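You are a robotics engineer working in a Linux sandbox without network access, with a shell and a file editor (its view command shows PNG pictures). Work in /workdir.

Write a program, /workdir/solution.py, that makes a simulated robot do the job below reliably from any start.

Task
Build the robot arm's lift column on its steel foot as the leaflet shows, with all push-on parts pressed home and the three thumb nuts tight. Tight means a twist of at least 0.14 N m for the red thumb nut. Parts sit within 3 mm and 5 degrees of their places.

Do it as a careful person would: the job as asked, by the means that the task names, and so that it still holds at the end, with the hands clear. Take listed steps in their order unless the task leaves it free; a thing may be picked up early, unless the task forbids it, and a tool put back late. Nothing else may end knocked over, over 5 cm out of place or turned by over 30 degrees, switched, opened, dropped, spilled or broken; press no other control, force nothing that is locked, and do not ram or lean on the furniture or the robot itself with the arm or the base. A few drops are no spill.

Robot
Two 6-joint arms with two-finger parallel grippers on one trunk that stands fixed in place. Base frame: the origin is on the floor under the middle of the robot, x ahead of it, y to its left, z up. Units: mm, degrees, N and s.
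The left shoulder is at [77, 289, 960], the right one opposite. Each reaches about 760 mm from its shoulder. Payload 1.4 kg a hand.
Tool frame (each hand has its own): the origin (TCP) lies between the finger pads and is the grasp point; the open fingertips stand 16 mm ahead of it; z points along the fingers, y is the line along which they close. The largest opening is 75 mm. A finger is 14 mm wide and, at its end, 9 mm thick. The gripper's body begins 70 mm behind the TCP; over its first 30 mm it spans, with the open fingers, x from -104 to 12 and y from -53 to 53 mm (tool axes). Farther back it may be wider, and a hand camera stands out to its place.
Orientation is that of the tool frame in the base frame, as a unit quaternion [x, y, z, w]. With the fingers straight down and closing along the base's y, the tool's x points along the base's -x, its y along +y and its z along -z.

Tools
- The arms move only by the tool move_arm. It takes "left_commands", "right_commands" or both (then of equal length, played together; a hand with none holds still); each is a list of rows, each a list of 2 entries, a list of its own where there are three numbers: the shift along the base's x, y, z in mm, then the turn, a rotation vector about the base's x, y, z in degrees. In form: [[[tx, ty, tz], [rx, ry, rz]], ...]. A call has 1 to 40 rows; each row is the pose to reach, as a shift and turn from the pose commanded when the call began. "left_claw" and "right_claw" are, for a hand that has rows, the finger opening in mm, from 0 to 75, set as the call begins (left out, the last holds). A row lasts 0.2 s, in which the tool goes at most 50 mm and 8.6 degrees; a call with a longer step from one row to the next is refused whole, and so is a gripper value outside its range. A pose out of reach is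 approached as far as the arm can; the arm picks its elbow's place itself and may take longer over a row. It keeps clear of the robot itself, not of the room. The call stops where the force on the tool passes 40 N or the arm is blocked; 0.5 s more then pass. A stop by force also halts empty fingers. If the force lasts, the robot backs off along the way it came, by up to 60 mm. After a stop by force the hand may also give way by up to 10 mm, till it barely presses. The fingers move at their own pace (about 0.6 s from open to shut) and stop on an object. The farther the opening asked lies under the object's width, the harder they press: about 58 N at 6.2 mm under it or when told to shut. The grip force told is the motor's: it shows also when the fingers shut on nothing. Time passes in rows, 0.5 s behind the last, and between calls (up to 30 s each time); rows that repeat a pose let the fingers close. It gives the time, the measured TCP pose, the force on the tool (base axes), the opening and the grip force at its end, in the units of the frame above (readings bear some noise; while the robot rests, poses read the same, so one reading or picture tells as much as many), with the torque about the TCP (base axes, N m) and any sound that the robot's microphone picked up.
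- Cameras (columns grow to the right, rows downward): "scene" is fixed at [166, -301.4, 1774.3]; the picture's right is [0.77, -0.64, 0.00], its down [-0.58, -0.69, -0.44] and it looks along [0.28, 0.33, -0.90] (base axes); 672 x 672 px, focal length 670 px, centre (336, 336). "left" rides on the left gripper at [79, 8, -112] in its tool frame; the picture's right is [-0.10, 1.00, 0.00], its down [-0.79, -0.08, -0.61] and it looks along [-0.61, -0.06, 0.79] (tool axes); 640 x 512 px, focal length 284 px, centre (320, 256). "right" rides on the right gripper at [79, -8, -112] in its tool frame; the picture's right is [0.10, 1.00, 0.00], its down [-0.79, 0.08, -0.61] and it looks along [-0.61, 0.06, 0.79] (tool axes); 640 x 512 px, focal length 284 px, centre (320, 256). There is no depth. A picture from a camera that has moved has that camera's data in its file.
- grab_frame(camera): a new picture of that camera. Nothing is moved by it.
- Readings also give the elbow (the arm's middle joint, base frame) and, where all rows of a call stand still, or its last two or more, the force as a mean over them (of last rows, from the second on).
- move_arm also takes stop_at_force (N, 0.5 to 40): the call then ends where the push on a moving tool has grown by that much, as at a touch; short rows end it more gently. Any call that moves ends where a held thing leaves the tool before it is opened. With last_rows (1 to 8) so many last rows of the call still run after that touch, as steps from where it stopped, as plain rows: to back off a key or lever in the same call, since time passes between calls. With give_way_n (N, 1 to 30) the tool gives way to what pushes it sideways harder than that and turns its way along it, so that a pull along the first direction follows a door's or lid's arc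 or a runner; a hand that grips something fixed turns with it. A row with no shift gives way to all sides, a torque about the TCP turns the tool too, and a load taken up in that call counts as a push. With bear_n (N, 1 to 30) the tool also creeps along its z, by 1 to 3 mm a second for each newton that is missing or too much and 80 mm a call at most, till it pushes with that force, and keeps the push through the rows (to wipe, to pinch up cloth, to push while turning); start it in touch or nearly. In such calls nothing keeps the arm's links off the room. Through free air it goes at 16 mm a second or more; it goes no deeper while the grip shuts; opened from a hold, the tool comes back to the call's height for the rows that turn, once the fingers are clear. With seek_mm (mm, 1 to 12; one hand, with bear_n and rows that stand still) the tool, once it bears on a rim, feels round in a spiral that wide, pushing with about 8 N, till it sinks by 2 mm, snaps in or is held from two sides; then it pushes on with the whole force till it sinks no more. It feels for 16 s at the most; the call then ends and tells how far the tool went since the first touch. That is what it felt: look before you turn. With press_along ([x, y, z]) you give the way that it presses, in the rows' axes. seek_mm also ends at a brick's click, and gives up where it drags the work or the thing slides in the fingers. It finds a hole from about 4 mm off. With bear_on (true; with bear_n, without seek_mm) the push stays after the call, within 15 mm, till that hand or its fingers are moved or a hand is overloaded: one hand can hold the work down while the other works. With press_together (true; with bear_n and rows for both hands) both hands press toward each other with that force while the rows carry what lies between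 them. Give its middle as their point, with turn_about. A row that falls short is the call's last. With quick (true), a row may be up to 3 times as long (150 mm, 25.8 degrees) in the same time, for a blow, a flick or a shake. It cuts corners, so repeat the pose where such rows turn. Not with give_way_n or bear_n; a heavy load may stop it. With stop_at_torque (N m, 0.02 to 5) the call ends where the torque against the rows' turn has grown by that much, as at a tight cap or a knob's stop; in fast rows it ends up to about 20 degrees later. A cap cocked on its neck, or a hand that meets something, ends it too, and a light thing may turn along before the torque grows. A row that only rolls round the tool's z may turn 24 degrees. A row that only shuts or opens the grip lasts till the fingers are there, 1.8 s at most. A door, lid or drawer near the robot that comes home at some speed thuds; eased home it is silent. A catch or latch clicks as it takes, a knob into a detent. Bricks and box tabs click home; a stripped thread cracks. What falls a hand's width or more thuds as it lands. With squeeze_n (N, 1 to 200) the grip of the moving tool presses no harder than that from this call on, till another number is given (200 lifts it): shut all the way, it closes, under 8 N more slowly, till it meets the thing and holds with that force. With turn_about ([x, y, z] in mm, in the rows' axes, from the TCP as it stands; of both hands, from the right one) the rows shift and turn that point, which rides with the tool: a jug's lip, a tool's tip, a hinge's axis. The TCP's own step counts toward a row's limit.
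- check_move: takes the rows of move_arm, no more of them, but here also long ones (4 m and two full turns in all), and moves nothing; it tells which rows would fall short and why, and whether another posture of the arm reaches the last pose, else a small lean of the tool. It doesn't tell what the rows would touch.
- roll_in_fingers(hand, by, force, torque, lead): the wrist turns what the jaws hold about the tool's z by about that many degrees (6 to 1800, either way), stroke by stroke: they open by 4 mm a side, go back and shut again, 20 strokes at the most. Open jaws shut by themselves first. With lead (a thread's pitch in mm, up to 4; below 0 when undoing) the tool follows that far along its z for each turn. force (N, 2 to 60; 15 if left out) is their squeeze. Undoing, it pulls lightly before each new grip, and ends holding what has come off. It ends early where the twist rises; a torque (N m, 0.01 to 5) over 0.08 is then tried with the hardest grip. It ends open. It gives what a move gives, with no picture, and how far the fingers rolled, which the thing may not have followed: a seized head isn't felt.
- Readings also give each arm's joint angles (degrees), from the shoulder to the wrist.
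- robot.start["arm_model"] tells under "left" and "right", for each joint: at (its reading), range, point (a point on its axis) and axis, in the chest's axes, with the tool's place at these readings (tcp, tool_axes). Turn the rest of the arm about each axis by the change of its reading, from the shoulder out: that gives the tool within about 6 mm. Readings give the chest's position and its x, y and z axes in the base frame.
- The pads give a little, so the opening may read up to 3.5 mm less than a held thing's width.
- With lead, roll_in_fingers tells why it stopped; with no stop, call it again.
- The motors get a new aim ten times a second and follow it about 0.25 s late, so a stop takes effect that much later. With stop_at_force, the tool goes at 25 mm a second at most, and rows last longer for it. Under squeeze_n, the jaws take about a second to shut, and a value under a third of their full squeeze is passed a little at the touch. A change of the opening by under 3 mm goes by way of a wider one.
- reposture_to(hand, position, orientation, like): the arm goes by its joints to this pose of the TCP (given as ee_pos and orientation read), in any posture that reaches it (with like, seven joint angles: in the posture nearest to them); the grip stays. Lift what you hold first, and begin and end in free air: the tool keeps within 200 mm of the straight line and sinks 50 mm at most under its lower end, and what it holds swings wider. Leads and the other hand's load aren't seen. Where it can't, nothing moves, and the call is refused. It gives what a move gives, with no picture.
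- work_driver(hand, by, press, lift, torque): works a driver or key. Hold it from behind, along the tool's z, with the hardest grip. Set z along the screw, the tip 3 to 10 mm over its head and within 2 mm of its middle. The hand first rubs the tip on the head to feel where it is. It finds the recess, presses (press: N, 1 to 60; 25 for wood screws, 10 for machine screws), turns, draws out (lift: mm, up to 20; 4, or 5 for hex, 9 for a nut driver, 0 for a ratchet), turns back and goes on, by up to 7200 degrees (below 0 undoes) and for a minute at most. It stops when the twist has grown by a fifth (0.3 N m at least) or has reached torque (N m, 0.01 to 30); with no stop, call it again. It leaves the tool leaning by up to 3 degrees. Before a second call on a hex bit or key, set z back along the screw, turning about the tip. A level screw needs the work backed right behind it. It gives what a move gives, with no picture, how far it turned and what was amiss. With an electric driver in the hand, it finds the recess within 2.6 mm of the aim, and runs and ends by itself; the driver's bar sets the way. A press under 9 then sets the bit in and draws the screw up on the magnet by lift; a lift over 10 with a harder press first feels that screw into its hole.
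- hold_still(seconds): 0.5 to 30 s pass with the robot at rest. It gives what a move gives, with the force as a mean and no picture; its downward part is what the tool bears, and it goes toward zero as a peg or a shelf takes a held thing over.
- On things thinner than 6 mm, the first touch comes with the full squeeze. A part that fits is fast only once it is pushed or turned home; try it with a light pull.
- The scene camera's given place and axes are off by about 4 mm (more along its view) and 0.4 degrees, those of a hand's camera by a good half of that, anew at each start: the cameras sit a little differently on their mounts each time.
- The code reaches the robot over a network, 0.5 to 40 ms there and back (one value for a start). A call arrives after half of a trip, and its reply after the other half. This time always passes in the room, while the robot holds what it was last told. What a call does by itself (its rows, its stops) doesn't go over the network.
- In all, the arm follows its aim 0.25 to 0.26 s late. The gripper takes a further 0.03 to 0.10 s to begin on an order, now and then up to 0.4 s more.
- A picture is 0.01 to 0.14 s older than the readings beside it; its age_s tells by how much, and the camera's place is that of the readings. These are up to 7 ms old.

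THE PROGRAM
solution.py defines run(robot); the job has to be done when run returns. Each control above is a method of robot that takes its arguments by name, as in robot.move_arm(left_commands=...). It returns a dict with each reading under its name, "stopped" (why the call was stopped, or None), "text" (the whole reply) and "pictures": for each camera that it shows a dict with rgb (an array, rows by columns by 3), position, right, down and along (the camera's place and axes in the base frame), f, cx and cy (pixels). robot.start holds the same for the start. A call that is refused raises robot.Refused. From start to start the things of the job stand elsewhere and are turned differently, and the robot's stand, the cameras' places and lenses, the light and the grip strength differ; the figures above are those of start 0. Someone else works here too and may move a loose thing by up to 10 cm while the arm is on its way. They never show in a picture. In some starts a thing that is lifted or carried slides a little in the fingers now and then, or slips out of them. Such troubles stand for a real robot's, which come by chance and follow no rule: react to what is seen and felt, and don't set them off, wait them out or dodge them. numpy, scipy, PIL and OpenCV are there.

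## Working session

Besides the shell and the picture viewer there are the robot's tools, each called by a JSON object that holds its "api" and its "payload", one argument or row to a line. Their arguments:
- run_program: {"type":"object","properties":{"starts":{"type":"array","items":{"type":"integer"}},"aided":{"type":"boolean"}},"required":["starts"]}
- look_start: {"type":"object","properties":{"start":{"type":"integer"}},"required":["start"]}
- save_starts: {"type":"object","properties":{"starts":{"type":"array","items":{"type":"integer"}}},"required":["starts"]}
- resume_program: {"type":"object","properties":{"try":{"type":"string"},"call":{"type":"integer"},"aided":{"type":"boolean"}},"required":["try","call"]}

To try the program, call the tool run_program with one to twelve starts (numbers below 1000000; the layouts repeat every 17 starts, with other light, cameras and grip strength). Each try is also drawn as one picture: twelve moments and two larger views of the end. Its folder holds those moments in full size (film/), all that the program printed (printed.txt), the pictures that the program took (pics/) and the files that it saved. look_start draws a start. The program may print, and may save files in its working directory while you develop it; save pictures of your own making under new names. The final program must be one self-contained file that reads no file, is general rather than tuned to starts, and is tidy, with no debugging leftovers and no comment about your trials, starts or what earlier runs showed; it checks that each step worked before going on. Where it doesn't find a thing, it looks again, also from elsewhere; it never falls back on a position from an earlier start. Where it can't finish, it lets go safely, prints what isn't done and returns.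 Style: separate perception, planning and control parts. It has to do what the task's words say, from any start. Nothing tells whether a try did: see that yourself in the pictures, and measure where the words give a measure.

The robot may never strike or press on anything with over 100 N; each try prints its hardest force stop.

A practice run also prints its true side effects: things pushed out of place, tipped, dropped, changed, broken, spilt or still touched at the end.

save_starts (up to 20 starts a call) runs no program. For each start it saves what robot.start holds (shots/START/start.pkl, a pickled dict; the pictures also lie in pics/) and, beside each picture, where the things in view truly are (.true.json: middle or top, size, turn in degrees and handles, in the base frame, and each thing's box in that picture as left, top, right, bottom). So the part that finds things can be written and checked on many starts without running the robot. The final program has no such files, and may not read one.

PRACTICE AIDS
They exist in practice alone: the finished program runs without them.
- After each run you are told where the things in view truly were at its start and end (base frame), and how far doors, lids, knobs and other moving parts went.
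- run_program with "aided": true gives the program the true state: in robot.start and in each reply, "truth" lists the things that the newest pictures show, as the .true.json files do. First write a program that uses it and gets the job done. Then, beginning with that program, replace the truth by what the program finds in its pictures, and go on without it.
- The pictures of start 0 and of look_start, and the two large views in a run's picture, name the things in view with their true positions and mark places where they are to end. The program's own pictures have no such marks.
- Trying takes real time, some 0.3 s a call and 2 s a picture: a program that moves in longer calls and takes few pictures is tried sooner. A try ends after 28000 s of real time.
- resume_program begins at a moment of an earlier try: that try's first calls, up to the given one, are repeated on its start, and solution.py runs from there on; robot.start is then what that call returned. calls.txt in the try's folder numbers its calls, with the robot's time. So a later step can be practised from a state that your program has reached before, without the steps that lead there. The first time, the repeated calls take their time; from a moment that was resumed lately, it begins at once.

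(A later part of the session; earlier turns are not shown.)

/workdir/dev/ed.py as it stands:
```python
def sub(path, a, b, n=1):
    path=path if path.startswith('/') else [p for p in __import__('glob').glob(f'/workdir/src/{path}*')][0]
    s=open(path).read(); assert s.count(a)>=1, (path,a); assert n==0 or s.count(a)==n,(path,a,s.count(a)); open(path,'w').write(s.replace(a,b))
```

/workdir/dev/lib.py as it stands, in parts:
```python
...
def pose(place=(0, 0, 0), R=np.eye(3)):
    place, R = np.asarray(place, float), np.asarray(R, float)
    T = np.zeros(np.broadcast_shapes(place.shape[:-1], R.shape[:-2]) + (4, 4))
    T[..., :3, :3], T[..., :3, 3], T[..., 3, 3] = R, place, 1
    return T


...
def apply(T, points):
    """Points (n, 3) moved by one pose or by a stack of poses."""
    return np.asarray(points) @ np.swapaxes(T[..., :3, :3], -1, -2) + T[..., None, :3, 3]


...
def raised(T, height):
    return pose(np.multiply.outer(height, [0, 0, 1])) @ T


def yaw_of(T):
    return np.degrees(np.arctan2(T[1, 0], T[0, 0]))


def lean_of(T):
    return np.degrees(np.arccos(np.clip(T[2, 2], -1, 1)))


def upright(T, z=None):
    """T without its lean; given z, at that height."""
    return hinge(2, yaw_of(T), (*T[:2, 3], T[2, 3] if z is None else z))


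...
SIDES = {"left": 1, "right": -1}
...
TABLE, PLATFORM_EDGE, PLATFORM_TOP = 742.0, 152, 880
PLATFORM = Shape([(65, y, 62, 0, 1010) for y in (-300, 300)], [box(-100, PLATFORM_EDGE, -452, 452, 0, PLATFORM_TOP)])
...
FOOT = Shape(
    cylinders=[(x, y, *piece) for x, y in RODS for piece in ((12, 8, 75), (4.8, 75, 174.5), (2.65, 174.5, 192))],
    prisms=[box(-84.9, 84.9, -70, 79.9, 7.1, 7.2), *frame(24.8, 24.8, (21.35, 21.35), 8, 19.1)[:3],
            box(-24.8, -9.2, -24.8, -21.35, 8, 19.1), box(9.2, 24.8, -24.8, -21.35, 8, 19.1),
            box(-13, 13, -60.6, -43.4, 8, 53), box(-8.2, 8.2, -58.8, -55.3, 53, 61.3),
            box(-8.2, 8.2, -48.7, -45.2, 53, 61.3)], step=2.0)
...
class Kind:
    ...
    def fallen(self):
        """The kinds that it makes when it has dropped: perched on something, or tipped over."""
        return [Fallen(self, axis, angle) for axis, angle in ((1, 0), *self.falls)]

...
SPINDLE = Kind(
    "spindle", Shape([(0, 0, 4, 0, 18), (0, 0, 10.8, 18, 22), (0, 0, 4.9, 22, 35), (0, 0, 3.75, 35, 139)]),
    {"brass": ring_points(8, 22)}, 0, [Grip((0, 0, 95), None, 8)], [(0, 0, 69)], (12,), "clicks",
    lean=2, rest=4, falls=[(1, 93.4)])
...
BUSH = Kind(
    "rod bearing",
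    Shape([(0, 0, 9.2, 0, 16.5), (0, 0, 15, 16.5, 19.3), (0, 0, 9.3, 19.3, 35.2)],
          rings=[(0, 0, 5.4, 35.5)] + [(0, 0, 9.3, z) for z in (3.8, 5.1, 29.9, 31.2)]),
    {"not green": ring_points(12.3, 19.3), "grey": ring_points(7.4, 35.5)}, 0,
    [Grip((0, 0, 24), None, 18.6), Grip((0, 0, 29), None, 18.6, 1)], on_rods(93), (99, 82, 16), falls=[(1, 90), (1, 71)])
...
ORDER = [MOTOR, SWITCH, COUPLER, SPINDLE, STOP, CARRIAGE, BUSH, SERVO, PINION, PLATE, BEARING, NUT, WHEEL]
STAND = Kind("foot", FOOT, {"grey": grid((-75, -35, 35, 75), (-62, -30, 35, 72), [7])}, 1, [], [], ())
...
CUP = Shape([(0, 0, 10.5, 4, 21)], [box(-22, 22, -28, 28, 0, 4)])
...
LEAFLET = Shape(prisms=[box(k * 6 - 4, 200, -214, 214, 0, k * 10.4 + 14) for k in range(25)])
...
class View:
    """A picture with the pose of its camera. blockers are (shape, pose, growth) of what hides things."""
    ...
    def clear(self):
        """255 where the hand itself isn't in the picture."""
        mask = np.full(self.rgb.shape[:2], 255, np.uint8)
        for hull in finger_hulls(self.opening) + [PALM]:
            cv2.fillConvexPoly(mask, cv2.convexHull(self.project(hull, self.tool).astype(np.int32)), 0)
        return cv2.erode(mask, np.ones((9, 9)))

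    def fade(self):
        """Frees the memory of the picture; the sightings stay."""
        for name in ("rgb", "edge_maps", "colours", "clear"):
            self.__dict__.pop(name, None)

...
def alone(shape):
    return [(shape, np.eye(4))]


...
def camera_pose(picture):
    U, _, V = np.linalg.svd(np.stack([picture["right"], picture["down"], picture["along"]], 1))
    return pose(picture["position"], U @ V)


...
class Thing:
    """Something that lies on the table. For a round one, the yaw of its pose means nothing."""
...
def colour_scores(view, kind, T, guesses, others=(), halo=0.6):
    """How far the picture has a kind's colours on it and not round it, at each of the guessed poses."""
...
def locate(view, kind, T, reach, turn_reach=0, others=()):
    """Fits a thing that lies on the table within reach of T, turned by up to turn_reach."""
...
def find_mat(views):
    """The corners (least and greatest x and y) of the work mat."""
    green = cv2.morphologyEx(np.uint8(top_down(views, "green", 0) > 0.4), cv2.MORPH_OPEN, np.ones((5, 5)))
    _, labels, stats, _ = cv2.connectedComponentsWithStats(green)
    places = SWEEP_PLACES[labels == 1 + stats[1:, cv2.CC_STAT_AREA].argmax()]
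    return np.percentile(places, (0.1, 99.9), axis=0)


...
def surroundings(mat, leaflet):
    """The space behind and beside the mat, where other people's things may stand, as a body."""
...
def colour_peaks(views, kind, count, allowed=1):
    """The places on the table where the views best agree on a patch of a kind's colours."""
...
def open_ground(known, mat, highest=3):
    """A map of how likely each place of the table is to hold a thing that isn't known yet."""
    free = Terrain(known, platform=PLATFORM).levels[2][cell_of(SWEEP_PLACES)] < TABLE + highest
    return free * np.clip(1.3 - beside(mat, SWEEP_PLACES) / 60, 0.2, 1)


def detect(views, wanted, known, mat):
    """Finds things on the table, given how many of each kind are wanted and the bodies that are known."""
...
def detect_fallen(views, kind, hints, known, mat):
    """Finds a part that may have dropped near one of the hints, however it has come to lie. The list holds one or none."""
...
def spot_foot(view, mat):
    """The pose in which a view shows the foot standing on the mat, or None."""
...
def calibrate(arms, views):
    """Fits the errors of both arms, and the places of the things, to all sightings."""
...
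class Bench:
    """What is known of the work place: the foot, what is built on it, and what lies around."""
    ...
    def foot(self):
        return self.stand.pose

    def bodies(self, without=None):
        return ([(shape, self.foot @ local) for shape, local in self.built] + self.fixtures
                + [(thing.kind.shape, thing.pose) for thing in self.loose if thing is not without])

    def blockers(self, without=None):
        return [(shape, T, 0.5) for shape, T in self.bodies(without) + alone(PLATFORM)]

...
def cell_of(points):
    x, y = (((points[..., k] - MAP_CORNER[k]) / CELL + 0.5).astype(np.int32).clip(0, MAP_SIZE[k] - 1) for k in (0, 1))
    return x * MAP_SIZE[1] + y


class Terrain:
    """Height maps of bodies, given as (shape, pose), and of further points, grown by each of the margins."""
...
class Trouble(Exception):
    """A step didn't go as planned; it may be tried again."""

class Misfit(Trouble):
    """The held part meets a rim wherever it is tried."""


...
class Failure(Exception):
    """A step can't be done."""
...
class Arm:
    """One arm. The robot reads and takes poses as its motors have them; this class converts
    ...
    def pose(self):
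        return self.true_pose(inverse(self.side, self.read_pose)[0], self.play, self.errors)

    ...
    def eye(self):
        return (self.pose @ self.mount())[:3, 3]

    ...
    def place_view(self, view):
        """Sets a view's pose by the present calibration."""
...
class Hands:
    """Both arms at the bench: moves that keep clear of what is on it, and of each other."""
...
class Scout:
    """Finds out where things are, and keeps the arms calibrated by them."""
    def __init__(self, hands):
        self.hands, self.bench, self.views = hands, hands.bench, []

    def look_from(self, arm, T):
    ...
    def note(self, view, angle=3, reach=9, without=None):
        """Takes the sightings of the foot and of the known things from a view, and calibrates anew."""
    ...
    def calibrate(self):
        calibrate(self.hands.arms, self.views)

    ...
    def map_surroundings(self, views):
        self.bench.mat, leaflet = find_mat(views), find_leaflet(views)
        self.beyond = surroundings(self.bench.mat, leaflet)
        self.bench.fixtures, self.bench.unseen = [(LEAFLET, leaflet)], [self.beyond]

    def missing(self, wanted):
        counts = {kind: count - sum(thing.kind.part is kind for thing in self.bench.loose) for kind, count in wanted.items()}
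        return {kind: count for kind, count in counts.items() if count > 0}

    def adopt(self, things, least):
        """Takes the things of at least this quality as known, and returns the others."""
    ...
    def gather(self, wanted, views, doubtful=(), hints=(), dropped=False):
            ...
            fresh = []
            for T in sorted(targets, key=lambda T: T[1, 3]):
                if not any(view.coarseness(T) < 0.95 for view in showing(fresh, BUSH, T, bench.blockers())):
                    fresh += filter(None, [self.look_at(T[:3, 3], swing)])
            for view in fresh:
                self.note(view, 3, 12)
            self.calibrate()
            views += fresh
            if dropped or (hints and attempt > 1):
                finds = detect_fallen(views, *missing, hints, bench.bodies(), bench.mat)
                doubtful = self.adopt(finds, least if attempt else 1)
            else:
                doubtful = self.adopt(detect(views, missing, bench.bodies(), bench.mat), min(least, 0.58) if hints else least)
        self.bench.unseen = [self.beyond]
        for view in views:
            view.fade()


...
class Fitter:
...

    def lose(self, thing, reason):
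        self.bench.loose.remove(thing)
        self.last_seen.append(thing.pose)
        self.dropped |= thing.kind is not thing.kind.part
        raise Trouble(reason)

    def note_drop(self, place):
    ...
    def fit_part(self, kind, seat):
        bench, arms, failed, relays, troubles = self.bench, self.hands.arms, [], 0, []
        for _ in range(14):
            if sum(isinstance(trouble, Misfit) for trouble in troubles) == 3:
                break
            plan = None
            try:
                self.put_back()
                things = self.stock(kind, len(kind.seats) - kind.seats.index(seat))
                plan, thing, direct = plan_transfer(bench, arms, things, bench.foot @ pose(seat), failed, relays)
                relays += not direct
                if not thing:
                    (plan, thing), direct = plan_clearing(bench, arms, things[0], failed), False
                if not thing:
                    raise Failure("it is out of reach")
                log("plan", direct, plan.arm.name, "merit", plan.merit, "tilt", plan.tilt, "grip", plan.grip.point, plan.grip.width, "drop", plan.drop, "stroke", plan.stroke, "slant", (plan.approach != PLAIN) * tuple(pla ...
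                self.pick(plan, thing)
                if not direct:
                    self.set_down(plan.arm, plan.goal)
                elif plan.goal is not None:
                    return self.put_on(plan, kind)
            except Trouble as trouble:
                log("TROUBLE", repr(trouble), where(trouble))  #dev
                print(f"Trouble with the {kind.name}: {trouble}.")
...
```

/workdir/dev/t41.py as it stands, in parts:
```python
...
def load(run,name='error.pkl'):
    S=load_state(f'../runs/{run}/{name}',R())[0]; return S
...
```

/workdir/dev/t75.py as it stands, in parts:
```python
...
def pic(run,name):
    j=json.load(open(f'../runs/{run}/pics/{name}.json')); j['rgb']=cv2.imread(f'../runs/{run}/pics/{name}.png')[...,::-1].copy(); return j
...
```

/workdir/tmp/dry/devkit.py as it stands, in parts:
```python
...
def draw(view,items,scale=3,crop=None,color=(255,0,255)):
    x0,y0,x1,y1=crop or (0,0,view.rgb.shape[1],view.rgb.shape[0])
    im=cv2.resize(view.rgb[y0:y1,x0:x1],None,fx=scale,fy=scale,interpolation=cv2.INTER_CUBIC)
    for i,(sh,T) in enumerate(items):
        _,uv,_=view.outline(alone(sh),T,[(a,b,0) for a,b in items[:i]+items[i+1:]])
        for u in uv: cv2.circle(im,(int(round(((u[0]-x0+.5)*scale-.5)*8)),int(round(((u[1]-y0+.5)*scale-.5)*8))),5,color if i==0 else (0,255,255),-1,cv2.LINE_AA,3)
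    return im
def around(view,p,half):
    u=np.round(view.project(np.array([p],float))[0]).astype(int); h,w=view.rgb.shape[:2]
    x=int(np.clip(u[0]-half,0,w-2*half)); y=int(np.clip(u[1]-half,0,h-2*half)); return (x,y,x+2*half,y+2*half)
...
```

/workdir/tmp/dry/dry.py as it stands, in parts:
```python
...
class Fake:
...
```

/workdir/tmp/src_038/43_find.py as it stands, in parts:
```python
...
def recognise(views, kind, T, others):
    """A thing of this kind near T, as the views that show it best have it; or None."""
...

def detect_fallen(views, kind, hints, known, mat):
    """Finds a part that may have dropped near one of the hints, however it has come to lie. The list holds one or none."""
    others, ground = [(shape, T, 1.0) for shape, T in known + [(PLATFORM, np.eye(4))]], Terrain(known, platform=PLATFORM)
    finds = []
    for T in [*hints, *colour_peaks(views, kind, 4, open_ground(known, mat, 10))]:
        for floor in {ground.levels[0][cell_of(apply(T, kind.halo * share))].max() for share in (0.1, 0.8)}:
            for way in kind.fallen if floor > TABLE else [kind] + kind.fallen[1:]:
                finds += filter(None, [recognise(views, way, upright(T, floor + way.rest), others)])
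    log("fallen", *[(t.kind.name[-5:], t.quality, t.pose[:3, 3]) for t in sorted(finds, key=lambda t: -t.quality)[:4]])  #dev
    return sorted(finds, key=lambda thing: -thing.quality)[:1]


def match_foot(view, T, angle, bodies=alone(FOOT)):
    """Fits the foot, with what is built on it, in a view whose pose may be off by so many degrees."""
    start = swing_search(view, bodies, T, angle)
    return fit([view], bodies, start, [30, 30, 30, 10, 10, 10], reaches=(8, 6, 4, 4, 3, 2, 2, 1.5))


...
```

```bash
cd /workdir/dev; cat > replay.py <<'EOF'
from t75 import *
import glob,os,copy
def names(run,lo,hi):
    return sorted((os.path.basename(f)[:-4] for f in glob.glob(f'../runs/{run}/pics/*_[lr]*.png') if lo<=int(os.path.basename(f).split('_')[0])<=hi),key=lambda n:int(n.split('_')[0]))
def recorded(run,name,arms,opening=75):
    p=pic(run,name); arm=arms['right' in name]; v=View(p,camera_pose(p)); v.arm,v.opening,v.play,v.read_camera=arm,opening,0,v.camera; v.name=name
    return arm.place_view(v)
def surveyed(run,last):
    s=int(run.split('start')[1]); d=pickle.load(open(f'../shots/{s}/start.pkl','rb')); R=Fake(d); arms=[Arm(R,h) for h in SIDES]
    H=Hands(arms,Bench()); S=Scout(H); b=H.bench; ns=names(run,1,last); vs=[recorded(run,n,arms) for n in ns]; ov=vs[:10]
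    mat=find_mat(ov); T=next(T for T in (spot_foot(v,mat) for v in ov) if T is not None); b.stand,b.built=Thing(STAND,T),alone(FOOT)
    for v in ov: S.note(v,8)
    S.calibrate(); S.map_surroundings(ov); wanted={k:len(k.seats) for k in ORDER}
    for v in vs[10:18]: arms['right' in v.name].place_view(v); S.note(v,4,14)
    S.calibrate(); S.map_surroundings(ov)
    S.adopt(detect(vs[:18],wanted,b.bodies(),b.mat),0.7)
    for v in vs[18:]: arms['right' in v.name].place_view(v); S.note(v,3,12)
    S.calibrate(); S.adopt(detect(vs,S.missing(wanted),b.bodies(),b.mat),0.55) if S.missing(wanted) else 0
    for v in vs: v.fade()
    b.fixtures+=[(CUP,raised(t.pose,-SPINDLE.rest)) for t in b.loose if t.kind is SPINDLE]
    return R,H,S
if __name__=='__main__':
    run=sys.argv[1]; R,H,S=surveyed(run,int(sys.argv[2])); b=H.bench
    print(b.foot[:3,3],b.mat,[(t.kind.name[:8],t.pose[:2,3].round().tolist(),round(t.quality,2)) for t in b.loose])
    for t in b.loose: t.seen=[]
    for v in S.views: v.__dict__.pop('name',0)
    pickle.dump(dict(errors=[a.errors for a in H.arms],foot=b.foot,mat=b.mat,fix=[T for _,T in b.fixtures],loose=[(t.kind.name,t.pose) for t in b.loose]),open(f'../tmp/{run}.pkl','wb'))
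EOF
time python replay.py 038_start143 117
```

```text
[450.59  20.64 742.  ] [[ 290. -316.]
 [ 832.  332.]] [('limit sw', [344.0, 66.0], np.float64(0.79)), ('shaft co', [498.0, -246.0], np.float64(0.86)), ('spindle', [581.0, -46.0], np.float64(0.81)), ('bump sto', [327.0, -98.0], np.float64(0.88)), ('bump sto', [424.0, -317.0], np.float64(0.88)), ('bump sto', [333.0, 16.0], np.float64(0.88)), ('carriage', [366.0, 241.0], np.float64(0.87)), ('rod bear', [377.0, -243.0], np.float64(0.75)), ('rod bear', [557.0, -248.0], np.float64(0.71)), ('servo', [441.0, -123.0], np.float64(0.89)), ('pinion', [502.0, -113.0], np.float64(0.82)), ('top plat', [572.0, 280.0], np.float64(0.86)), ('ball bea', [427.0, -241.0], np.float64(0.91)), ('thumb nu', [585.0, 28.0], np.float64(0.94)), ('thumb nu', [519.0, 147.0], np.float64(0.93)), ('thumb nu', [592.0, -322.0], np.float64(0.9)), ('hand whe', [678.0, -214.0], np.float64(0.92)), ('stepper ', [582.0, 87.0], np.float64(0.75)), ('rod bear', [553.0, -148.0], np.float64(0.7))]
real	0m56.661s
user	0m56.218s
sys	0m2.396s
```

```bash
cd /workdir/dev; cat > t80.py <<'EOF'
from replay import *
run='038_start143'
d=pickle.load(open(f'../shots/143/start.pkl','rb')); R=Fake(d); arms=[Arm(R,h) for h in SIDES]
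st=pickle.load(open(f'../tmp/{run}.pkl','rb'))
for a,e in zip(arms,st['errors']): a.errors=e
b=Bench(); b.stand=Thing(STAND,st['foot']); b.built=alone(FOOT)+[(k.shape,pose(s)) for k in ORDER for s in k.seats][:10]; b.mat=st['mat']; b.fixtures=[(LEAFLET,st['fix'][0]),(CUP,st['fix'][1])]
b.loose=[Thing(KINDS[n],T) for n,T in st['loose'] if KINDS[n] in ORDER[7:]]
H=Hands(arms,b); S=Scout(H); S.beyond=surroundings(b.mat,st['fix'][0]); b.unseen=[S.beyond]
lib.log=lambda *a,**k:print(*map(fmt,a))
if __name__=='__main__':
  V={n:recorded(run,n,arms) for n in names(run,486,600) if n not in('502_right','504_right')}
  for lo,hi,hints in ((486,486,[(560,-300)]),(486,491,[(560,-300)]),(486,498,[(560,-300)]),(511,511,[(560,-300),(565,-285)]),(511,515,[(565,-285)]),(511,555,[(565,-285)])):
    vs=[v for n,v in V.items() if lo<=int(n[:3])<=hi]
    print(lo,hi,'peaks',[T[:2,3].tolist() for T in colour_peaks(vs,BUSH,4,open_ground(b.bodies(),b.mat,10))])
    f=detect_fallen(vs,BUSH,[pose((*h,TABLE)) for h in hints],b.bodies(),b.mat)
EOF
time python t80.py
```

```text
486 486 peaks [[572.0, -278.0], [560.0, -80.0], [616.0, -322.0], [576.0, 2.0]]
fallen ( 1 90,0.48,[572.3 -64.8 742.1]) (aring,0.46,[564.9 -75.7 741.9]) ( 1 90,0.46,[581.5 -276.7 741.9]) ( 1 71,0.46,[579.4 -275.8 742.5])
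486 491 peaks [[574.0, -278.0], [410.0, -6.0], [498.0, 52.0], [576.0, 4.0]]
fallen ( 1 71,0.56,[578.1 -271.0 741.3]) ( 1 90,0.50,[580.8 -275.5 741.4]) ( 1 71,0.46,[549.7 -314.0 742.0])
486 498 peaks [[574.0, -276.0], [454.0, -330.0], [514.0, -18.0], [412.0, 52.0]]
fallen ( 1 71,0.60,[578.1 -270.9 741.3]) ( 1 90,0.56,[580.1 -275.2 741.6]) ( 1 71,0.46,[549.7 -314.0 742.0]) ( 1 90,0.45,[512.1 -25.4 749.3])
511 511 peaks [[560.0, -258.0], [566.0, -88.0], [578.0, -2.0], [814.0, -252.0]]
fallen ( 1 71,0.53,[565.9 -259.9 740.4]) (g 1 0,0.51,[572.6 -72.9 746.6]) ( 1 90,0.48,[573.5 -73.7 746.5]) (aring,0.48,[570.6 -82.8 742.0])
511 515 peaks [[382.0, 52.0], [448.0, -146.0], [518.0, -18.0], [410.0, -6.0]]
fallen ( 1 90,0.53,[524.6 -28.0 749.2])
511 555 peaks [[412.0, -8.0], [414.0, 54.0], [490.0, 50.0], [558.0, -256.0]]
fallen ( 1 71,0.61,[565.9 -259.8 740.3]) ( 1 90,0.54,[564.7 -258.0 742.2]) ( 1 90,0.49,[427.5 49.1 749.3]) (aring,0.46,[554.0 -252.6 742.1])
real	1m8.281s
user	1m8.437s
sys	0m0.620s
```

```bash
cd /workdir/dev; cat > t81.py <<'EOF'
from t80 import *
ims=[]
for ns,P in ((['486_right','488_right','493_right','495_right'],(578,-273)),(['511_right','513_right','526_right','532_right'],(565,-259))):
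    row=[]
    for n in ns:
        v=recorded(run,n,arms); best=None
        for way in BUSH.fallen[1:]:
            r=locate(v,way,pose((*P,TABLE)),14,180,b.blockers()); c=colour_scores(v,way,r.pose,r.pose[None],b.blockers())[0]
            print(n,way.name,'q',round(r.quality,2),'colour',round(c,2),'edge',round(r.quality**2/max(c,1e-3),2),r.edges,r.pose[:3,3].round(1),round(yaw_of(r.pose)),round(lean_of(r.pose),1))
            if best is None or r.quality>best[0].quality: best=(r,way)
        r,way=best; cr=around(v,r.pose[:3,3]+[0,0,10],45)
        row.append(np.vstack([draw(v,[],4,cr),draw(v,[(way.shape,r.pose)],4,cr)]))
    ims.append(np.hstack(row))
cv2.imwrite('../tmp/a.png',np.vstack(ims)[...,::-1])
EOF
time python t81.py
```

```text
486_right fallen rod bearing 1 90 q 0.41 colour 0.83 edge 0.2 288 [ 580.9 -280.2  742.2] 112 5.1
486_right fallen rod bearing 1 71 q 0.49 colour 0.83 edge 0.29 270 [ 579.4 -277.5  742.5] 128 2.7
488_right fallen rod bearing 1 90 q 0.49 colour 0.89 edge 0.27 292 [ 580.7 -275.2  742.4] -58 2.5
488_right fallen rod bearing 1 71 q 0.65 colour 0.79 edge 0.53 291 [ 578.2 -270.9  741.2] 132 2.8
493_right fallen rod bearing 1 90 q 0.46 colour 0.69 edge 0.3 293 [ 582.8 -278.6  741.6] 115 3.5
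493_right fallen rod bearing 1 71 q 0.54 colour 0.72 edge 0.41 280 [ 579.4 -276.4  741.6] 129 2.8
495_right fallen rod bearing 1 90 q 0.47 colour 0.73 edge 0.3 253 [ 581.7 -280.6  741.4] -58 0.2
495_right fallen rod bearing 1 71 q 0.53 colour 0.72 edge 0.4 232 [ 577.9 -274.9  741.8] 126 0.6
511_right fallen rod bearing 1 90 q 0.5 colour 0.83 edge 0.31 272 [ 567.9 -255.6  741.9] -50 2.2
511_right fallen rod bearing 1 71 q 0.6 colour 0.76 edge 0.47 288 [ 565.9 -259.9  740.4] -51 3.7
513_right fallen rod bearing 1 90 q 0.48 colour 0.8 edge 0.28 272 [ 562.9 -251.4  742.2] -34 2.7
513_right fallen rod bearing 1 71 q 0.59 colour 0.64 edge 0.54 284 [ 565.1 -256.5  740.8] -50 2.1
526_right fallen rod bearing 1 90 q 0.48 colour 0.92 edge 0.25 252 [ 564.4 -260.7  742.3] -48 4.2
526_right fallen rod bearing 1 71 q 0.65 colour 0.86 edge 0.49 266 [ 563.2 -258.9  741. ] -49 2.2
532_right fallen rod bearing 1 90 q 0.54 colour 0.89 edge 0.33 262 [ 561.1 -255.9  741.7] -61 1.5
532_right fallen rod bearing 1 71 q 0.65 colour 0.83 edge 0.52 214 [ 559.8 -255.4  742.1] 151 1.4
real	0m14.624s
user	0m14.502s
sys	0m0.360s
```

View /workdir/tmp/a.png

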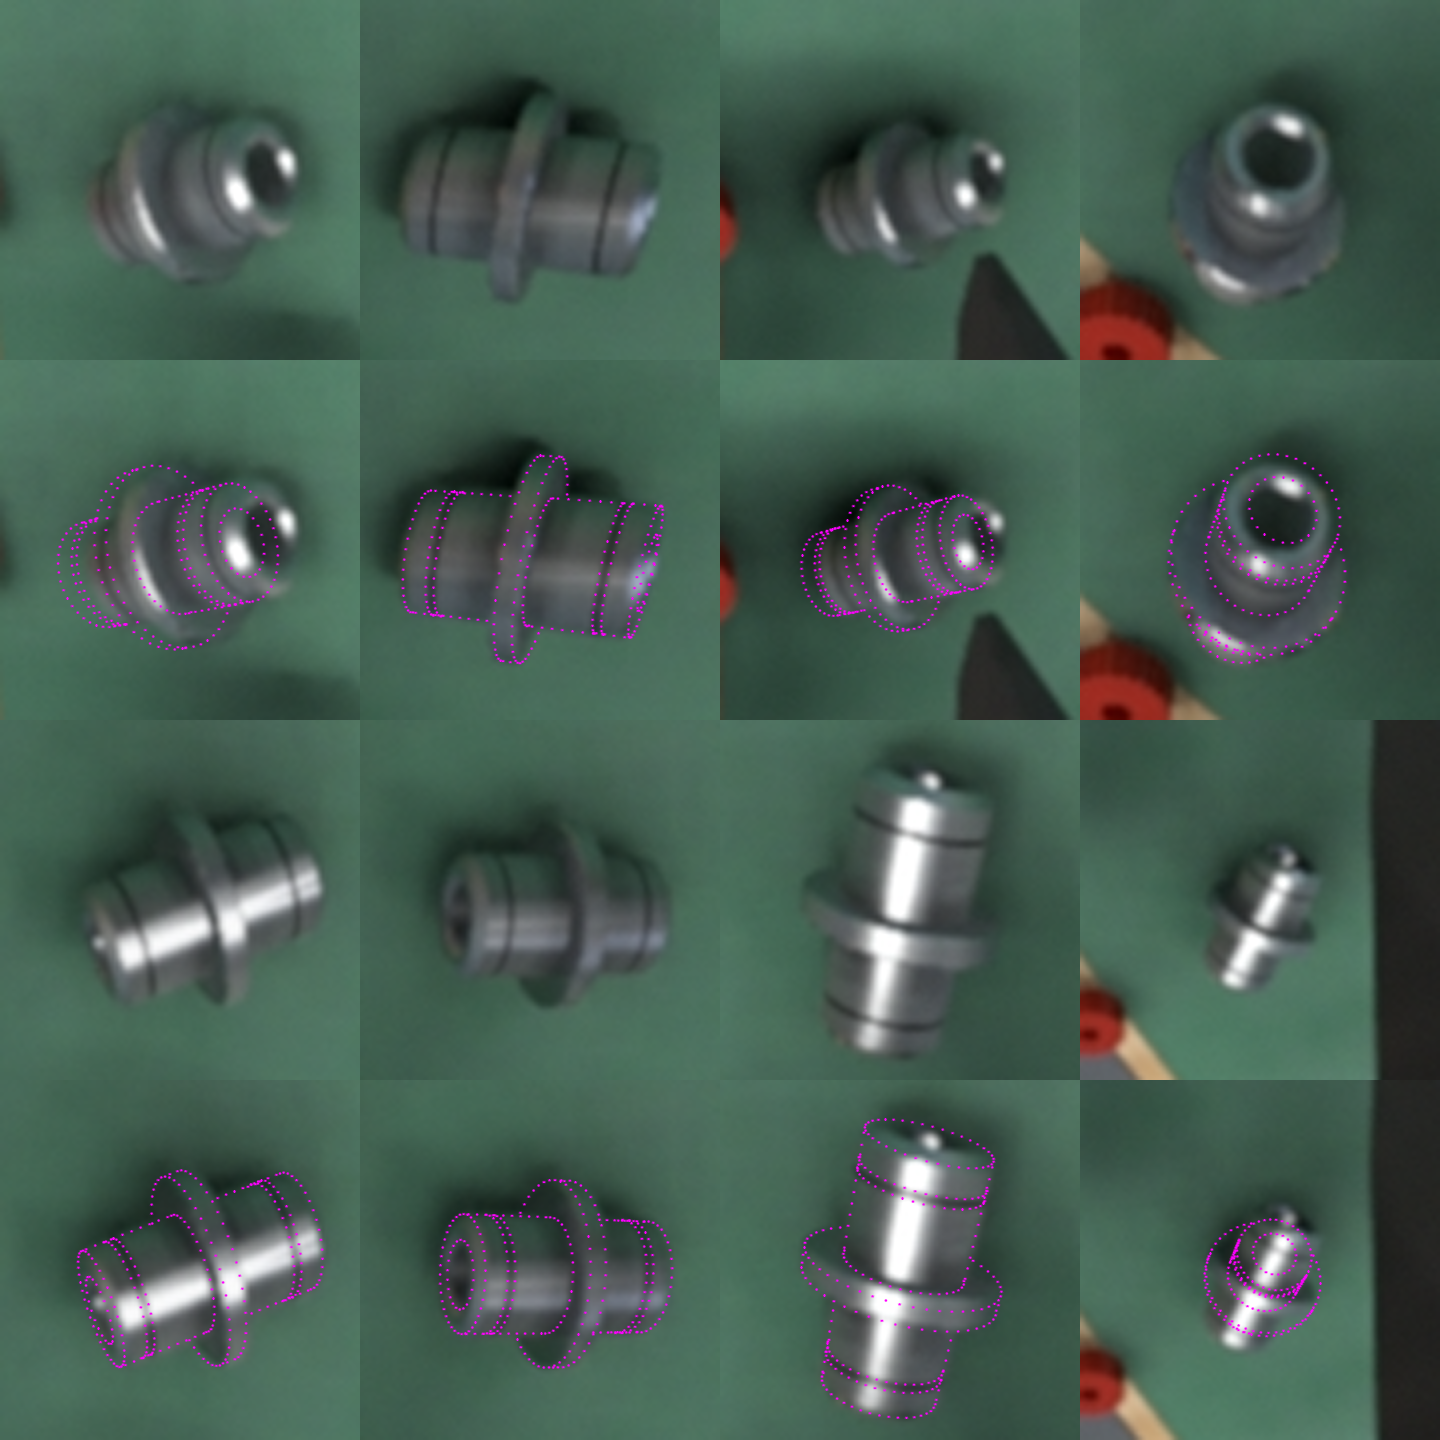

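```bash
cd /workdir/dev; cat ../src/85_insertion.py; cat ed.py
```

```text
# ======================================================================================
# Control: putting a held part on
# ======================================================================================

# Where a part that has met a rim is tried next, in mm from where the pictures put it. It is looked
# at anew, from another side, before each round.
DITHER = [[(0, 0), (0, 0.9), (0.8, -0.5), (-0.8, -0.5)], [(0, 0), (0, -1.3), (1.1, 0.7), (-1.1, 0.7)],
          [(1.9, 0), (0, 1.9), (-1.9, 0), (0, -1.9), (1.4, 1.4), (-1.4, -1.4), (1.4, -1.4), (-1.4, 1.4)]]
SEATED = 2.2


class Insertion:
    """Slides the part that a hand holds on to its seat, while the other hand's camera watches.
    Heights are those of the part above its seat; tool is the tool's pose for the seat itself."""

    # Forces, each with the heights between which it is used.
    PRESSES = ((10, 0, 6), (18, 0, 3.2))
    # By how much the pictures may err against the hand's feel, after each time that the part is pushed home.
    DOUBTS = (1, 3, 6)

    def __init__(self, hands, plan):
        self.hands, self.bench, self.plan = hands, hands.bench, plan
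        self.arm, self.load, self.goal = plan.arm, plan.arm.load, plan.goal
        self.kind, self.watcher, self.watched_from = self.load.thing.kind, None, []
        self.tool = self.goal @ inv(self.load.place)

    @property
    def height(self):
        return self.arm.pose[2, 3] - self.tool[2, 3]

    def sweep(self):
        """The further poses that the tool will take."""
        return ()

    def run(self):
        arm, kind, level, ever_felt = self.arm, self.kind, self.kind.entry, False
        self.hands.travel(arm, raised(self.tool, level + HOVER))
        self.watch(level + 4)
        for doubt in self.DOUBTS:
            arm.sounds, slip = "", None
            try:
                self.work_on([gate for gate in kind.gates if self.plan.drop + 4 < gate <= level])
            except Slipped as slipped:
                slip = slipped
            except Trouble:
                if self.withdraw():
                    raise
            felt_home = not slip and self.is_home(self.height)
            ever_felt |= felt_home
            self.release()
            height, sureness = self.inspect()
            if sureness < LIKELY and not felt_home:
                self.hands.observe(self.hands.partner(arm), kind, self.goal)
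                height, sureness = self.inspect()
                if sureness < LIKELY:
                    raise slip or Slipped(self.goal[:3, 3])
            log("seen at", height, sureness, arm.sounds, "truth", truth_of(self.bench, arm.robot, kind, self.goal))  #dev
            if sureness < LIKELY or self.is_home(height - doubt * ever_felt, sureness):
                return
            if doubt == self.DOUBTS[-1] or not self.regrip(height):
                break
            level = height + 3
        if not ever_felt and height > 3:
            raise Failure("it won't go home")

    def watch(self, height):
        """Brings the other hand's camera to a side from which it hasn't yet seen the part, which is about so high."""
        self.watcher = self.hands.observe(self.arm, self.kind, raised(self.goal, height), self.sweep(), self.watched_from)
        if self.watcher:
            self.watched_from.append(self.watcher.eye)

    def views(self, height, hands=None):
        """A view from each hand, placed by the column's own edges."""
        views, part = [hand.look() for hand in hands or (self.arm, self.watcher) if hand], raised(self.goal, height)
        before, quality = [view.tool for view in views], []  #dev
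        for view in views:
            view.blockers += [(hand_shape(views[0].opening, self.arm.side), views[0].tool, 0.6)] * (view.arm is self.watcher)
            held = part if self.arm.load is None else views[0].tool @ self.load.place
            anchor(view, self.bench, part[:3, 3], [(self.kind.shape, held, 1.5)])
            quality.append(anchor.quality)  #dev
        log("anchor", quality, *[(view.tool - T)[:3, 3] for view, T in zip(views, before)], end="")  #dev
        return views

    def sense(self, height):
        """Where the held part is seen, which is about so high."""
        views, load = self.views(height), self.load
        held, slid = fit_held(views, self.bench, self.kind, load.gripped, load.grip.swivel)
        keep("sense", views, [(self.kind.name, held.pose)])  #dev
        if held.quality > 0.25:
            load.place = inv(views[0].tool) @ held.pose
            load.gripped = load.place if slid else load.gripped
        return views[0].tool @ load.place

    def align(self, height):
        """Brings the part right over its seat, at this height."""
        arm, terrain = self.arm, self.bench.terrain()
        for _ in range(4):
            seen = self.sense(height)
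            goal = self.goal if self.kind.symmetry else self.goal @ hinge(2, yaw_of(inv(self.goal) @ seen))
            off, self.tool = gap(raised(goal, height), seen), goal @ inv(seen) @ arm.pose
            log("off", off, "truth", truth_of(self.bench, arm.robot, self.kind, self.goal))  #dev
            q, slack = arm.solve(raised(goal @ inv(self.load.place), np.linspace(self.plan.drop + 2, height, 4)))
            if slack.min() < -1 or arm_room(terrain, arm.side, q, arm.opening, at_work=True).min() < 0:
                raise Trouble("it lies badly in the hand")
            if np.linalg.norm(off[:2]) < 1.5 and abs(off[2]) < 3 and np.linalg.norm(off[3:]) < 1.2:
                break
            arm.settle(raised(self.tool, height))

    def shift(self, *heights, limit=14):
        """Goes straight up or down through these heights, till it meets something."""
        heights = [self.height, *heights]
        way = np.concatenate([np.linspace(a, b, int(abs(a - b) / 8) + 2)[1:] for a, b in zip(heights, heights[1:])])
        self.arm.run(raised(self.tool, way), 4.5, stop_at_force=limit)
        log(f"{heights[-1]:.0f}:{self.height:.1f}", (self.arm.pose - self.tool)[:2, 3], self.arm.reading("contact_force")[2], self.arm.sounds, end=";")  #dev

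    def work_on(self, gates):
        for gate in gates:
            if gate != gates[0]:
                self.shift(gate + 5)
                if self.height > gate + 10:
                    return
            self.pass_gate(gate, look=gate == gates[0] or bool(self.kind.symmetry))
        self.finish()

    def pass_gate(self, gate, look):
        """Works the part past a rim: where it meets that, it is lifted and tried beside."""
        for offsets in DITHER:
            if offsets is not DITHER[0]:
                self.watch(gate + 4)
            if look:
                self.align(gate + 4)
            centre, look = self.tool, True
            for offset in offsets:
                self.tool = pose((*offset, 0)) @ centre
                if self.passes(gate):
                    return
                self.arm.run(raised(self.tool, np.array([self.height + 4, gate + 8])), 6, stop_at_force=14)
        raise Misfit("it doesn't find its way in")

    def passes(self, gate):
        self.shift(gate + 3, max(gate - 6, self.plan.drop))
        return self.height < gate - 3

    def finish(self):
        self.shift(self.plan.drop or -1.5)
        if not self.plan.drop and self.height < 6:
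            self.press()

    def press(self):
        """Presses harder and harder, till the part is home or is found to rest on a rim."""
        for force, lowest, highest in self.PRESSES:
            if self.arm.clicked or not lowest < self.height < highest:
                break
            self.arm.bear(self.tool, force)
            tell(self.arm, f"bear {force} at {self.height:.1f}", self.tool)  #dev
        self.arm.bear(raised(self.tool, max(self.height, 0)), 0)

    def is_home(self, height, sureness=LIKELY):
        return height < SEATED

    def withdraw(self):
        """Lifts the part clear of the column; tells whether it came."""
        self.shift(self.kind.entry + HOVER)
        self.arm.trim()
        return self.height > self.kind.entry + 3

    def release(self):
        above = min(self.height + 25, self.kind.entry + HOVER)
        self.arm.let_go(self.load.grip.width + RELEASE_SPARE)
        self.arm.slide(raised(self.tool, above))

    def inspect(self):
        views = self.views(0)
        keep("done", views, [(self.kind.name, self.goal)])  #dev
        self.off, sureness = find_on_column(views, self.bench, self.kind, self.goal)
        return self.off[2], sureness

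    def regrip(self, height):
        """Takes hold again of a part that is seen to have stuck on its way down; tells whether it has it."""
        if np.linalg.norm(gap(self.arm.pose, raised(self.tool, self.height))) > 10:
            self.hands.travel(self.arm, raised(self.tool, self.kind.entry + HOVER), self.load.grip.width + RELEASE_SPARE)
        self.shift(max(height, self.plan.drop), limit=10)
        if abs(self.height - height) < 6 and self.arm.take_hold(self.load):
            return True
        Insertion.release(self)
        return False


class HangOn(Insertion):
    """The carriage, which has play on its rods. It has to lie straight for the rod bearings to go in."""

    ASKEW = 1.3

    def run(self):
        super().run()
        plan = abs(self.off[5]) > self.ASKEW and plan_touch(self.bench, self.hands.arms, self.kind, self.goal)
        for attempt in range(3):
            if plan and abs(self.off[5]) > self.ASKEW:
                with suppress(Trouble):
                    self.straighten(plan, -0.7 * self.off[5] * bool(attempt))

    def straighten(self, plan, beyond):
        """Shuts the jaws lightly on the carriage where it ought to lie, or so many degrees beyond."""
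        arm, opening = plan.arm, pick_opening(plan.grip)
        self.arm, self.watcher, self.tool = arm, None, self.goal @ hinge(2, beyond) @ plan.hold
        self.bench.unseen.append((self.kind.shape, self.goal))
        try:
            self.hands.park(self.hands.partner(arm))
            self.hands.travel(arm, raised(self.tool, 20), opening)
        finally:
            self.bench.unseen.pop()
        self.tool = arm.pose @ inv(self.views(0)[0].tool) @ self.tool
        arm.settle(raised(self.tool, 20))
        self.shift(0, limit=10)
        arm.send(arm.aim[None], 0, squeeze_n=12)
        tell(arm, "straighten", self.tool)  #dev
        arm.let_go(opening)
        arm.slide(raised(self.tool, 20))
        self.inspect()
        log("askew", self.off, "truth", truth_of(self.bench, arm.robot, self.kind, self.goal))  #dev


class PushOn(Insertion):
    """A part that has to be pressed till it clicks."""

    PRESSES = ((6, -20, 20), (11, -20, 2.6), (17, -20, -0.5))

    def passes(self, gate):
        """The wrist gives way on a rim, so the pictures decide where the readings leave a doubt."""
        felt = super().passes(gate)
        if gate < 8:
            self.press()
        elif felt and (self.height < gate - 4.5 or self.is_seen_under(gate - 2.5)):
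            self.press()
            return self.arm.clicked or self.is_seen_under(5)
        return self.arm.clicked

    def is_seen_under(self, height):
        return self.sense(self.height)[2, 3] < self.goal[2, 3] + height

    def finish(self):
        if not self.arm.clicked:
            self.press()

    def is_home(self, height, sureness=LIKELY):
        return height < SEATED + 2 if self.arm.clicked else height < 1 and sureness > 0.68


class LayIn(Insertion):
    """A ring on the spindle, which the fingers can't follow into its pocket. It is let go just above
    that, and pressed flat with their tips."""

    def release(self):
        arm, top = self.arm, self.kind.height - self.load.grip.point[2]
        arm.let_go(self.load.grip.width + RELEASE_SPARE)
        if self.height < top + 4:
            arm.slide(raised(self.tool, top + 7))
            arm.let_go(13)
            arm.slide(raised(self.tool, top + 2), 4)
            arm.bear(raised(self.tool, top), 10)
            tell(arm, f"tap at {self.height - top:.1f}", self.tool)  #dev
            arm.bear(raised(self.tool, top + 3), 0)
        super().release()


class ScrewOn(Insertion):
    """A nut, which the hand turns down stroke by stroke."""

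    TWIST, SPARE = 0.17, 15
    angle = strokes = misses = 0

    def turned(self, angles):
        """The tool's poses once it has gone round the nut by these angles."""
        axis = pose((self.tool @ self.load.place)[:3, 3])
        return axis @ hinge(2, angles) @ inv(axis) @ self.tool

    def sweep(self):
        return self.turned(-np.arange(0, self.plan.stroke + 1, 12))

    def swing(self, angle, height, wait=0, step=14, **options):
        """Takes the hand round the nut to an angle, after waiting for so many rows. Tells why it stopped short."""
        n = int(abs(angle - self.angle) / step) + 1
        poses = raised(self.turned(np.r_[np.full(wait + 1, self.angle), np.linspace(self.angle, angle, n + 1)[1:]]), height)
        cut = self.arm.send(forward(self.arm.side, self.arm.motors_for(poses)[0]), quick=step > 8, **options)
        self.angle = angle + wrap(yaw_of(self.arm.pose @ inv(poses[-1]))) * bool(cut)
        log(f"swing {self.angle:.0f} z {height:.1f}", (self.arm.pose - raised(self.turned(self.angle), height))[:3, 3], self.arm.reading("contact_force"), str(self.arm.reading("wrist_torque")[2]), self.arm.opening, str(cut or "")[30:50], self.arm.sounds)  #dev
        return cut

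    def passes(self, gate):
        """Turns the nut on the stud's end, and tries by a light pull whether the thread has taken."""
        self.shift(gate + 3, THREAD_LENGTH - 2.5)
        self.swing(-self.plan.stroke, THREAD_LENGTH - 2.5, step=8)
        self.swing(self.angle, THREAD_LENGTH + 4.5, 1, 8)
        seen, sureness = self.inspect()
        log("pull", self.height, seen, sureness, truth_foot(self.arm.robot))  #dev
        if (seen if sureness > LIKELY else self.height - 0.8) < THREAD_LENGTH + 2.3:
            return True
        self.swing(0, THREAD_LENGTH + 6)
        return False

    def centre(self, height):
        """With the jaws open round the nut, sees how far the hand is off and makes up for that."""
        should = raised(self.goal @ self.plan.hold, height)
        off = (self.views(height - 2, [self.arm])[0].tool - should)[:3, 3]
        log("centre", off, truth_foot(self.arm.robot))  #dev
        self.tool = pose(-off.clip(-6, 6)) @ self.tool

    def stroke(self, height, **options):
        """Goes back with open jaws and turns the nut on. Tells whether its twist has stopped the hand."""
        self.swing(0, height + 2, 1, claw=self.load.grip.width + self.SPARE)
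        if self.strokes % 9 == 0 or self.misses:
            self.centre(height + 2)
        cut = self.swing(-self.plan.stroke, height, claw=0, **options)
        self.strokes += 1
        self.misses = 0 if self.arm.grips(self.load.grip.width) else self.misses + 1
        if self.misses > 2:
            raise Slipped(self.goal[:3, 3])
        return "torque" in str(cut) and not self.misses

    def finish(self):
        """Runs the nut down with a light grip, then turns it till the twist stops the hand at once."""
        lead, stops = self.plan.stroke / 360 * THREAD_PITCH, 0
        self.swing(self.angle, THREAD_LENGTH - 1, step=8)
        self.tool = pose((self.tool @ self.load.place - self.goal)[:3, 3]) @ self.goal @ self.plan.hold
        self.arm.load, self.load.place = None, inv(self.plan.hold)
        try:
            for height in np.arange(THREAD_LENGTH - 2 * lead, 0, -lead):
                self.stroke(height, wait=3, squeeze_n=18)
            for _ in range(int(4 / lead)):
                stopped = self.stroke(0, wait=5, step=6, squeeze_n=34, stop_at_torque=self.TWIST)
                if stopped and stops and self.angle > -45:
                    return
                stops += stopped
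        finally:
            self.tool, self.angle = self.turned(self.angle), 0
        if not stops:
            self.release()
            raise Failure("it doesn't get tight")


JOINTS = {"slides": Insertion, "hangs": HangOn, "clicks": PushOn, "lies": LayIn, "screws": ScrewOn}
def sub(path, a, b, n=1):
    path=path if path.startswith('/') else [p for p in __import__('glob').glob(f'/workdir/src/{path}*')][0]
    s=open(path).read(); assert s.count(a)>=1, (path,a); assert n==0 or s.count(a)==n,(path,a,s.count(a)); open(path,'w').write(s.replace(a,b))
```

```bash
cd /workdir/dev; cat > e90.py <<'EOF'
from ed import sub
s=open('/workdir/src/43_find.py').read(); a=s.index('def detect_fallen'); b=s.index('def match_foot')
new='''def spacing(T, other):
    return np.linalg.norm((T - other)[:2, 3])


def detect_fallen(views, kind, hints, guesses, letdowns, known, mat):
    """Finds a part, however it has come to lie. The list holds one or none. It may have dropped near one of
    the hints or lie at one of the guesses; letdowns are the places where finds have come to nothing."""
    def near_hint(T):
        return any(spacing(T, hint) < 70 for hint in hints)

    others, ground = [(shape, T, 1.0) for shape, T in known + [(PLATFORM, np.eye(4))]], Terrain(known, platform=PLATFORM)
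    peaks = colour_peaks(views, kind, 30, open_ground(known, mat))
    places = [*guesses, *list(filter(near_hint, peaks))[:2], *peaks[:3], *hints]
    places += colour_peaks(views, kind, 3, open_ground(known, mat, 10))
    finds = []
    for T in (T for k, T in enumerate(places) if all(spacing(T, other) > 6 for other in places[:k])):
        for floor in {ground.levels[0][cell_of(apply(T, kind.halo * share))].max() for share in (0.1, 0.8)}:
            for way in kind.fallen if floor > TABLE else [kind] + kind.fallen[1:]:
                thing = recognise(views, way, upright(T, floor + way.rest), others)
                if thing:
                    thing.quality += 0.05 * (floor <= TABLE and near_hint(thing.pose))
                    thing.quality -= 0.06 * sum(spacing(thing.pose, place) < 12 for place in letdowns)
                    finds.append(thing)
    log("fallen", *[(t.kind.name[-5:], t.quality, t.pose[:3, 3]) for t in sorted(finds, key=lambda t: -t.quality)[:4]])  #dev
    return sorted(finds, key=lambda thing: -thing.quality)[:1]


'''
open('/workdir/src/43_find.py','w').write(s[:a]+new+s[b:])
sub('80','''        self.hands, self.bench, self.views = hands, hands.bench, []
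''','''        self.hands, self.bench, self.views, self.letdowns = hands, hands.bench, [], []
''')
sub('80','''            if dropped or (hints and attempt > 1):
                finds = detect_fallen(views, *missing, hints, bench.bodies(), bench.mat)
''','''            if dropped or (attempt > 1 and len(wanted) == 1):
                guesses = [thing.pose for thing in doubtful]
                finds = detect_fallen(views, *missing, hints, guesses, self.letdowns, bench.bodies(), bench.mat)
''')
sub('70','''class Misfit(Trouble):
    """The held part meets a rim wherever it is tried."""
''','''class Impasse(Trouble):
    """A trouble that trying again seldom cures."""
''')
sub('85','raise Misfit(','raise Impasse(')
sub('88','''    def lose(self, thing, reason):
        self.bench.loose.remove(thing)
        self.last_seen.append(thing.pose)
        self.dropped |= thing.kind is not thing.kind.part
        raise Trouble(reason)
''','''    def lose(self, thing, reason, trouble=Trouble):
        """Forgets where a thing lies, so that it is looked for anew."""
        self.bench.loose.remove(thing)
        self.last_seen.append(thing.pose)
        self.scout.letdowns.append(thing.pose)
        self.dropped |= thing.kind is not thing.kind.part
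        raise trouble(reason)
''')
sub('88','isinstance(trouble, Misfit)','isinstance(trouble, Impasse)')
sub('88','''                    raise Failure("it is out of reach")
''','''                    self.lose(things[0], "it is out of reach", Impasse)
''')
sub('88','''        bench, arms, failed, relays, troubles = self.bench, self.hands.arms, [], 0, []
''','''        bench, arms, failed, relays, troubles = self.bench, self.hands.arms, [], 0, []
        self.scout.letdowns.clear()
''')
EOF
python e90.py; python build.py; python - <<'EOF'
import re
s=open('/workdir/dev/t80.py').read()
s=s.replace("f=detect_fallen(vs,BUSH,[pose((*h,TABLE)) for h in hints],b.bodies(),b.mat)","t0=time.time(); f=detect_fallen(vs,BUSH,[pose((*h,TABLE)) for h in hints],[t.pose for t in f]*(lo!=hi),[],b.bodies(),b.mat); print(round(time.time()-t0))").replace("  for lo,hi,hints","  f=[]\n  for lo,hi,hints")
open('/workdir/dev/t80.py','w').write(s)
EOF
time python t80.py
```

```text
486 486 peaks [[572.0, -278.0], [560.0, -80.0], [616.0, -322.0], [576.0, 2.0]]
fallen ( 1 90,0.51,[581.5 -276.7 741.9]) ( 1 71,0.51,[579.4 -275.8 742.5]) ( 1 71,0.51,[549.7 -314.0 742.0]) ( 1 90,0.48,[572.3 -64.8 742.1])
12
486 491 peaks [[574.0, -278.0], [410.0, -6.0], [498.0, 52.0], [576.0, 4.0]]
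fallen ( 1 71,0.61,[578.1 -271.0 741.3]) ( 1 71,0.61,[578.2 -270.9 741.3]) ( 1 90,0.55,[580.8 -275.5 741.4]) ( 1 90,0.53,[580.4 -275.3 741.5])
15
486 498 peaks [[574.0, -276.0], [454.0, -330.0], [514.0, -18.0], [412.0, 52.0]]
fallen ( 1 71,0.65,[578.1 -270.9 741.2]) ( 1 71,0.65,[578.1 -270.9 741.3]) ( 1 90,0.61,[580.1 -275.2 741.6]) ( 1 90,0.60,[581.2 -275.2 741.1])
17
511 511 peaks [[560.0, -258.0], [566.0, -88.0], [578.0, -2.0], [814.0, -252.0]]
fallen ( 1 71,0.58,[565.9 -259.9 740.4]) (g 1 0,0.51,[572.6 -72.9 746.6]) ( 1 90,0.51,[566.0 -256.3 741.6]) ( 1 90,0.48,[507.6 -74.9 749.6])
13
511 515 peaks [[382.0, 52.0], [448.0, -146.0], [518.0, -18.0], [410.0, -6.0]]
fallen ( 1 71,0.65,[565.9 -259.9 740.4]) ( 1 71,0.65,[565.9 -259.8 740.3]) ( 1 90,0.54,[564.7 -258.0 742.2]) ( 1 90,0.53,[524.6 -28.0 749.2])
12
511 555 peaks [[412.0, -8.0], [414.0, 54.0], [490.0, 50.0], [558.0, -256.0]]
fallen ( 1 71,0.67,[565.9 -260.0 740.4]) ( 1 71,0.66,[565.9 -259.8 740.3]) ( 1 71,0.61,[555.6 262.5 741.9]) ( 1 90,0.59,[564.7 -258.0 742.2])
27
real	1m40.129s
user	1m40.338s
sys	0m0.821s
```

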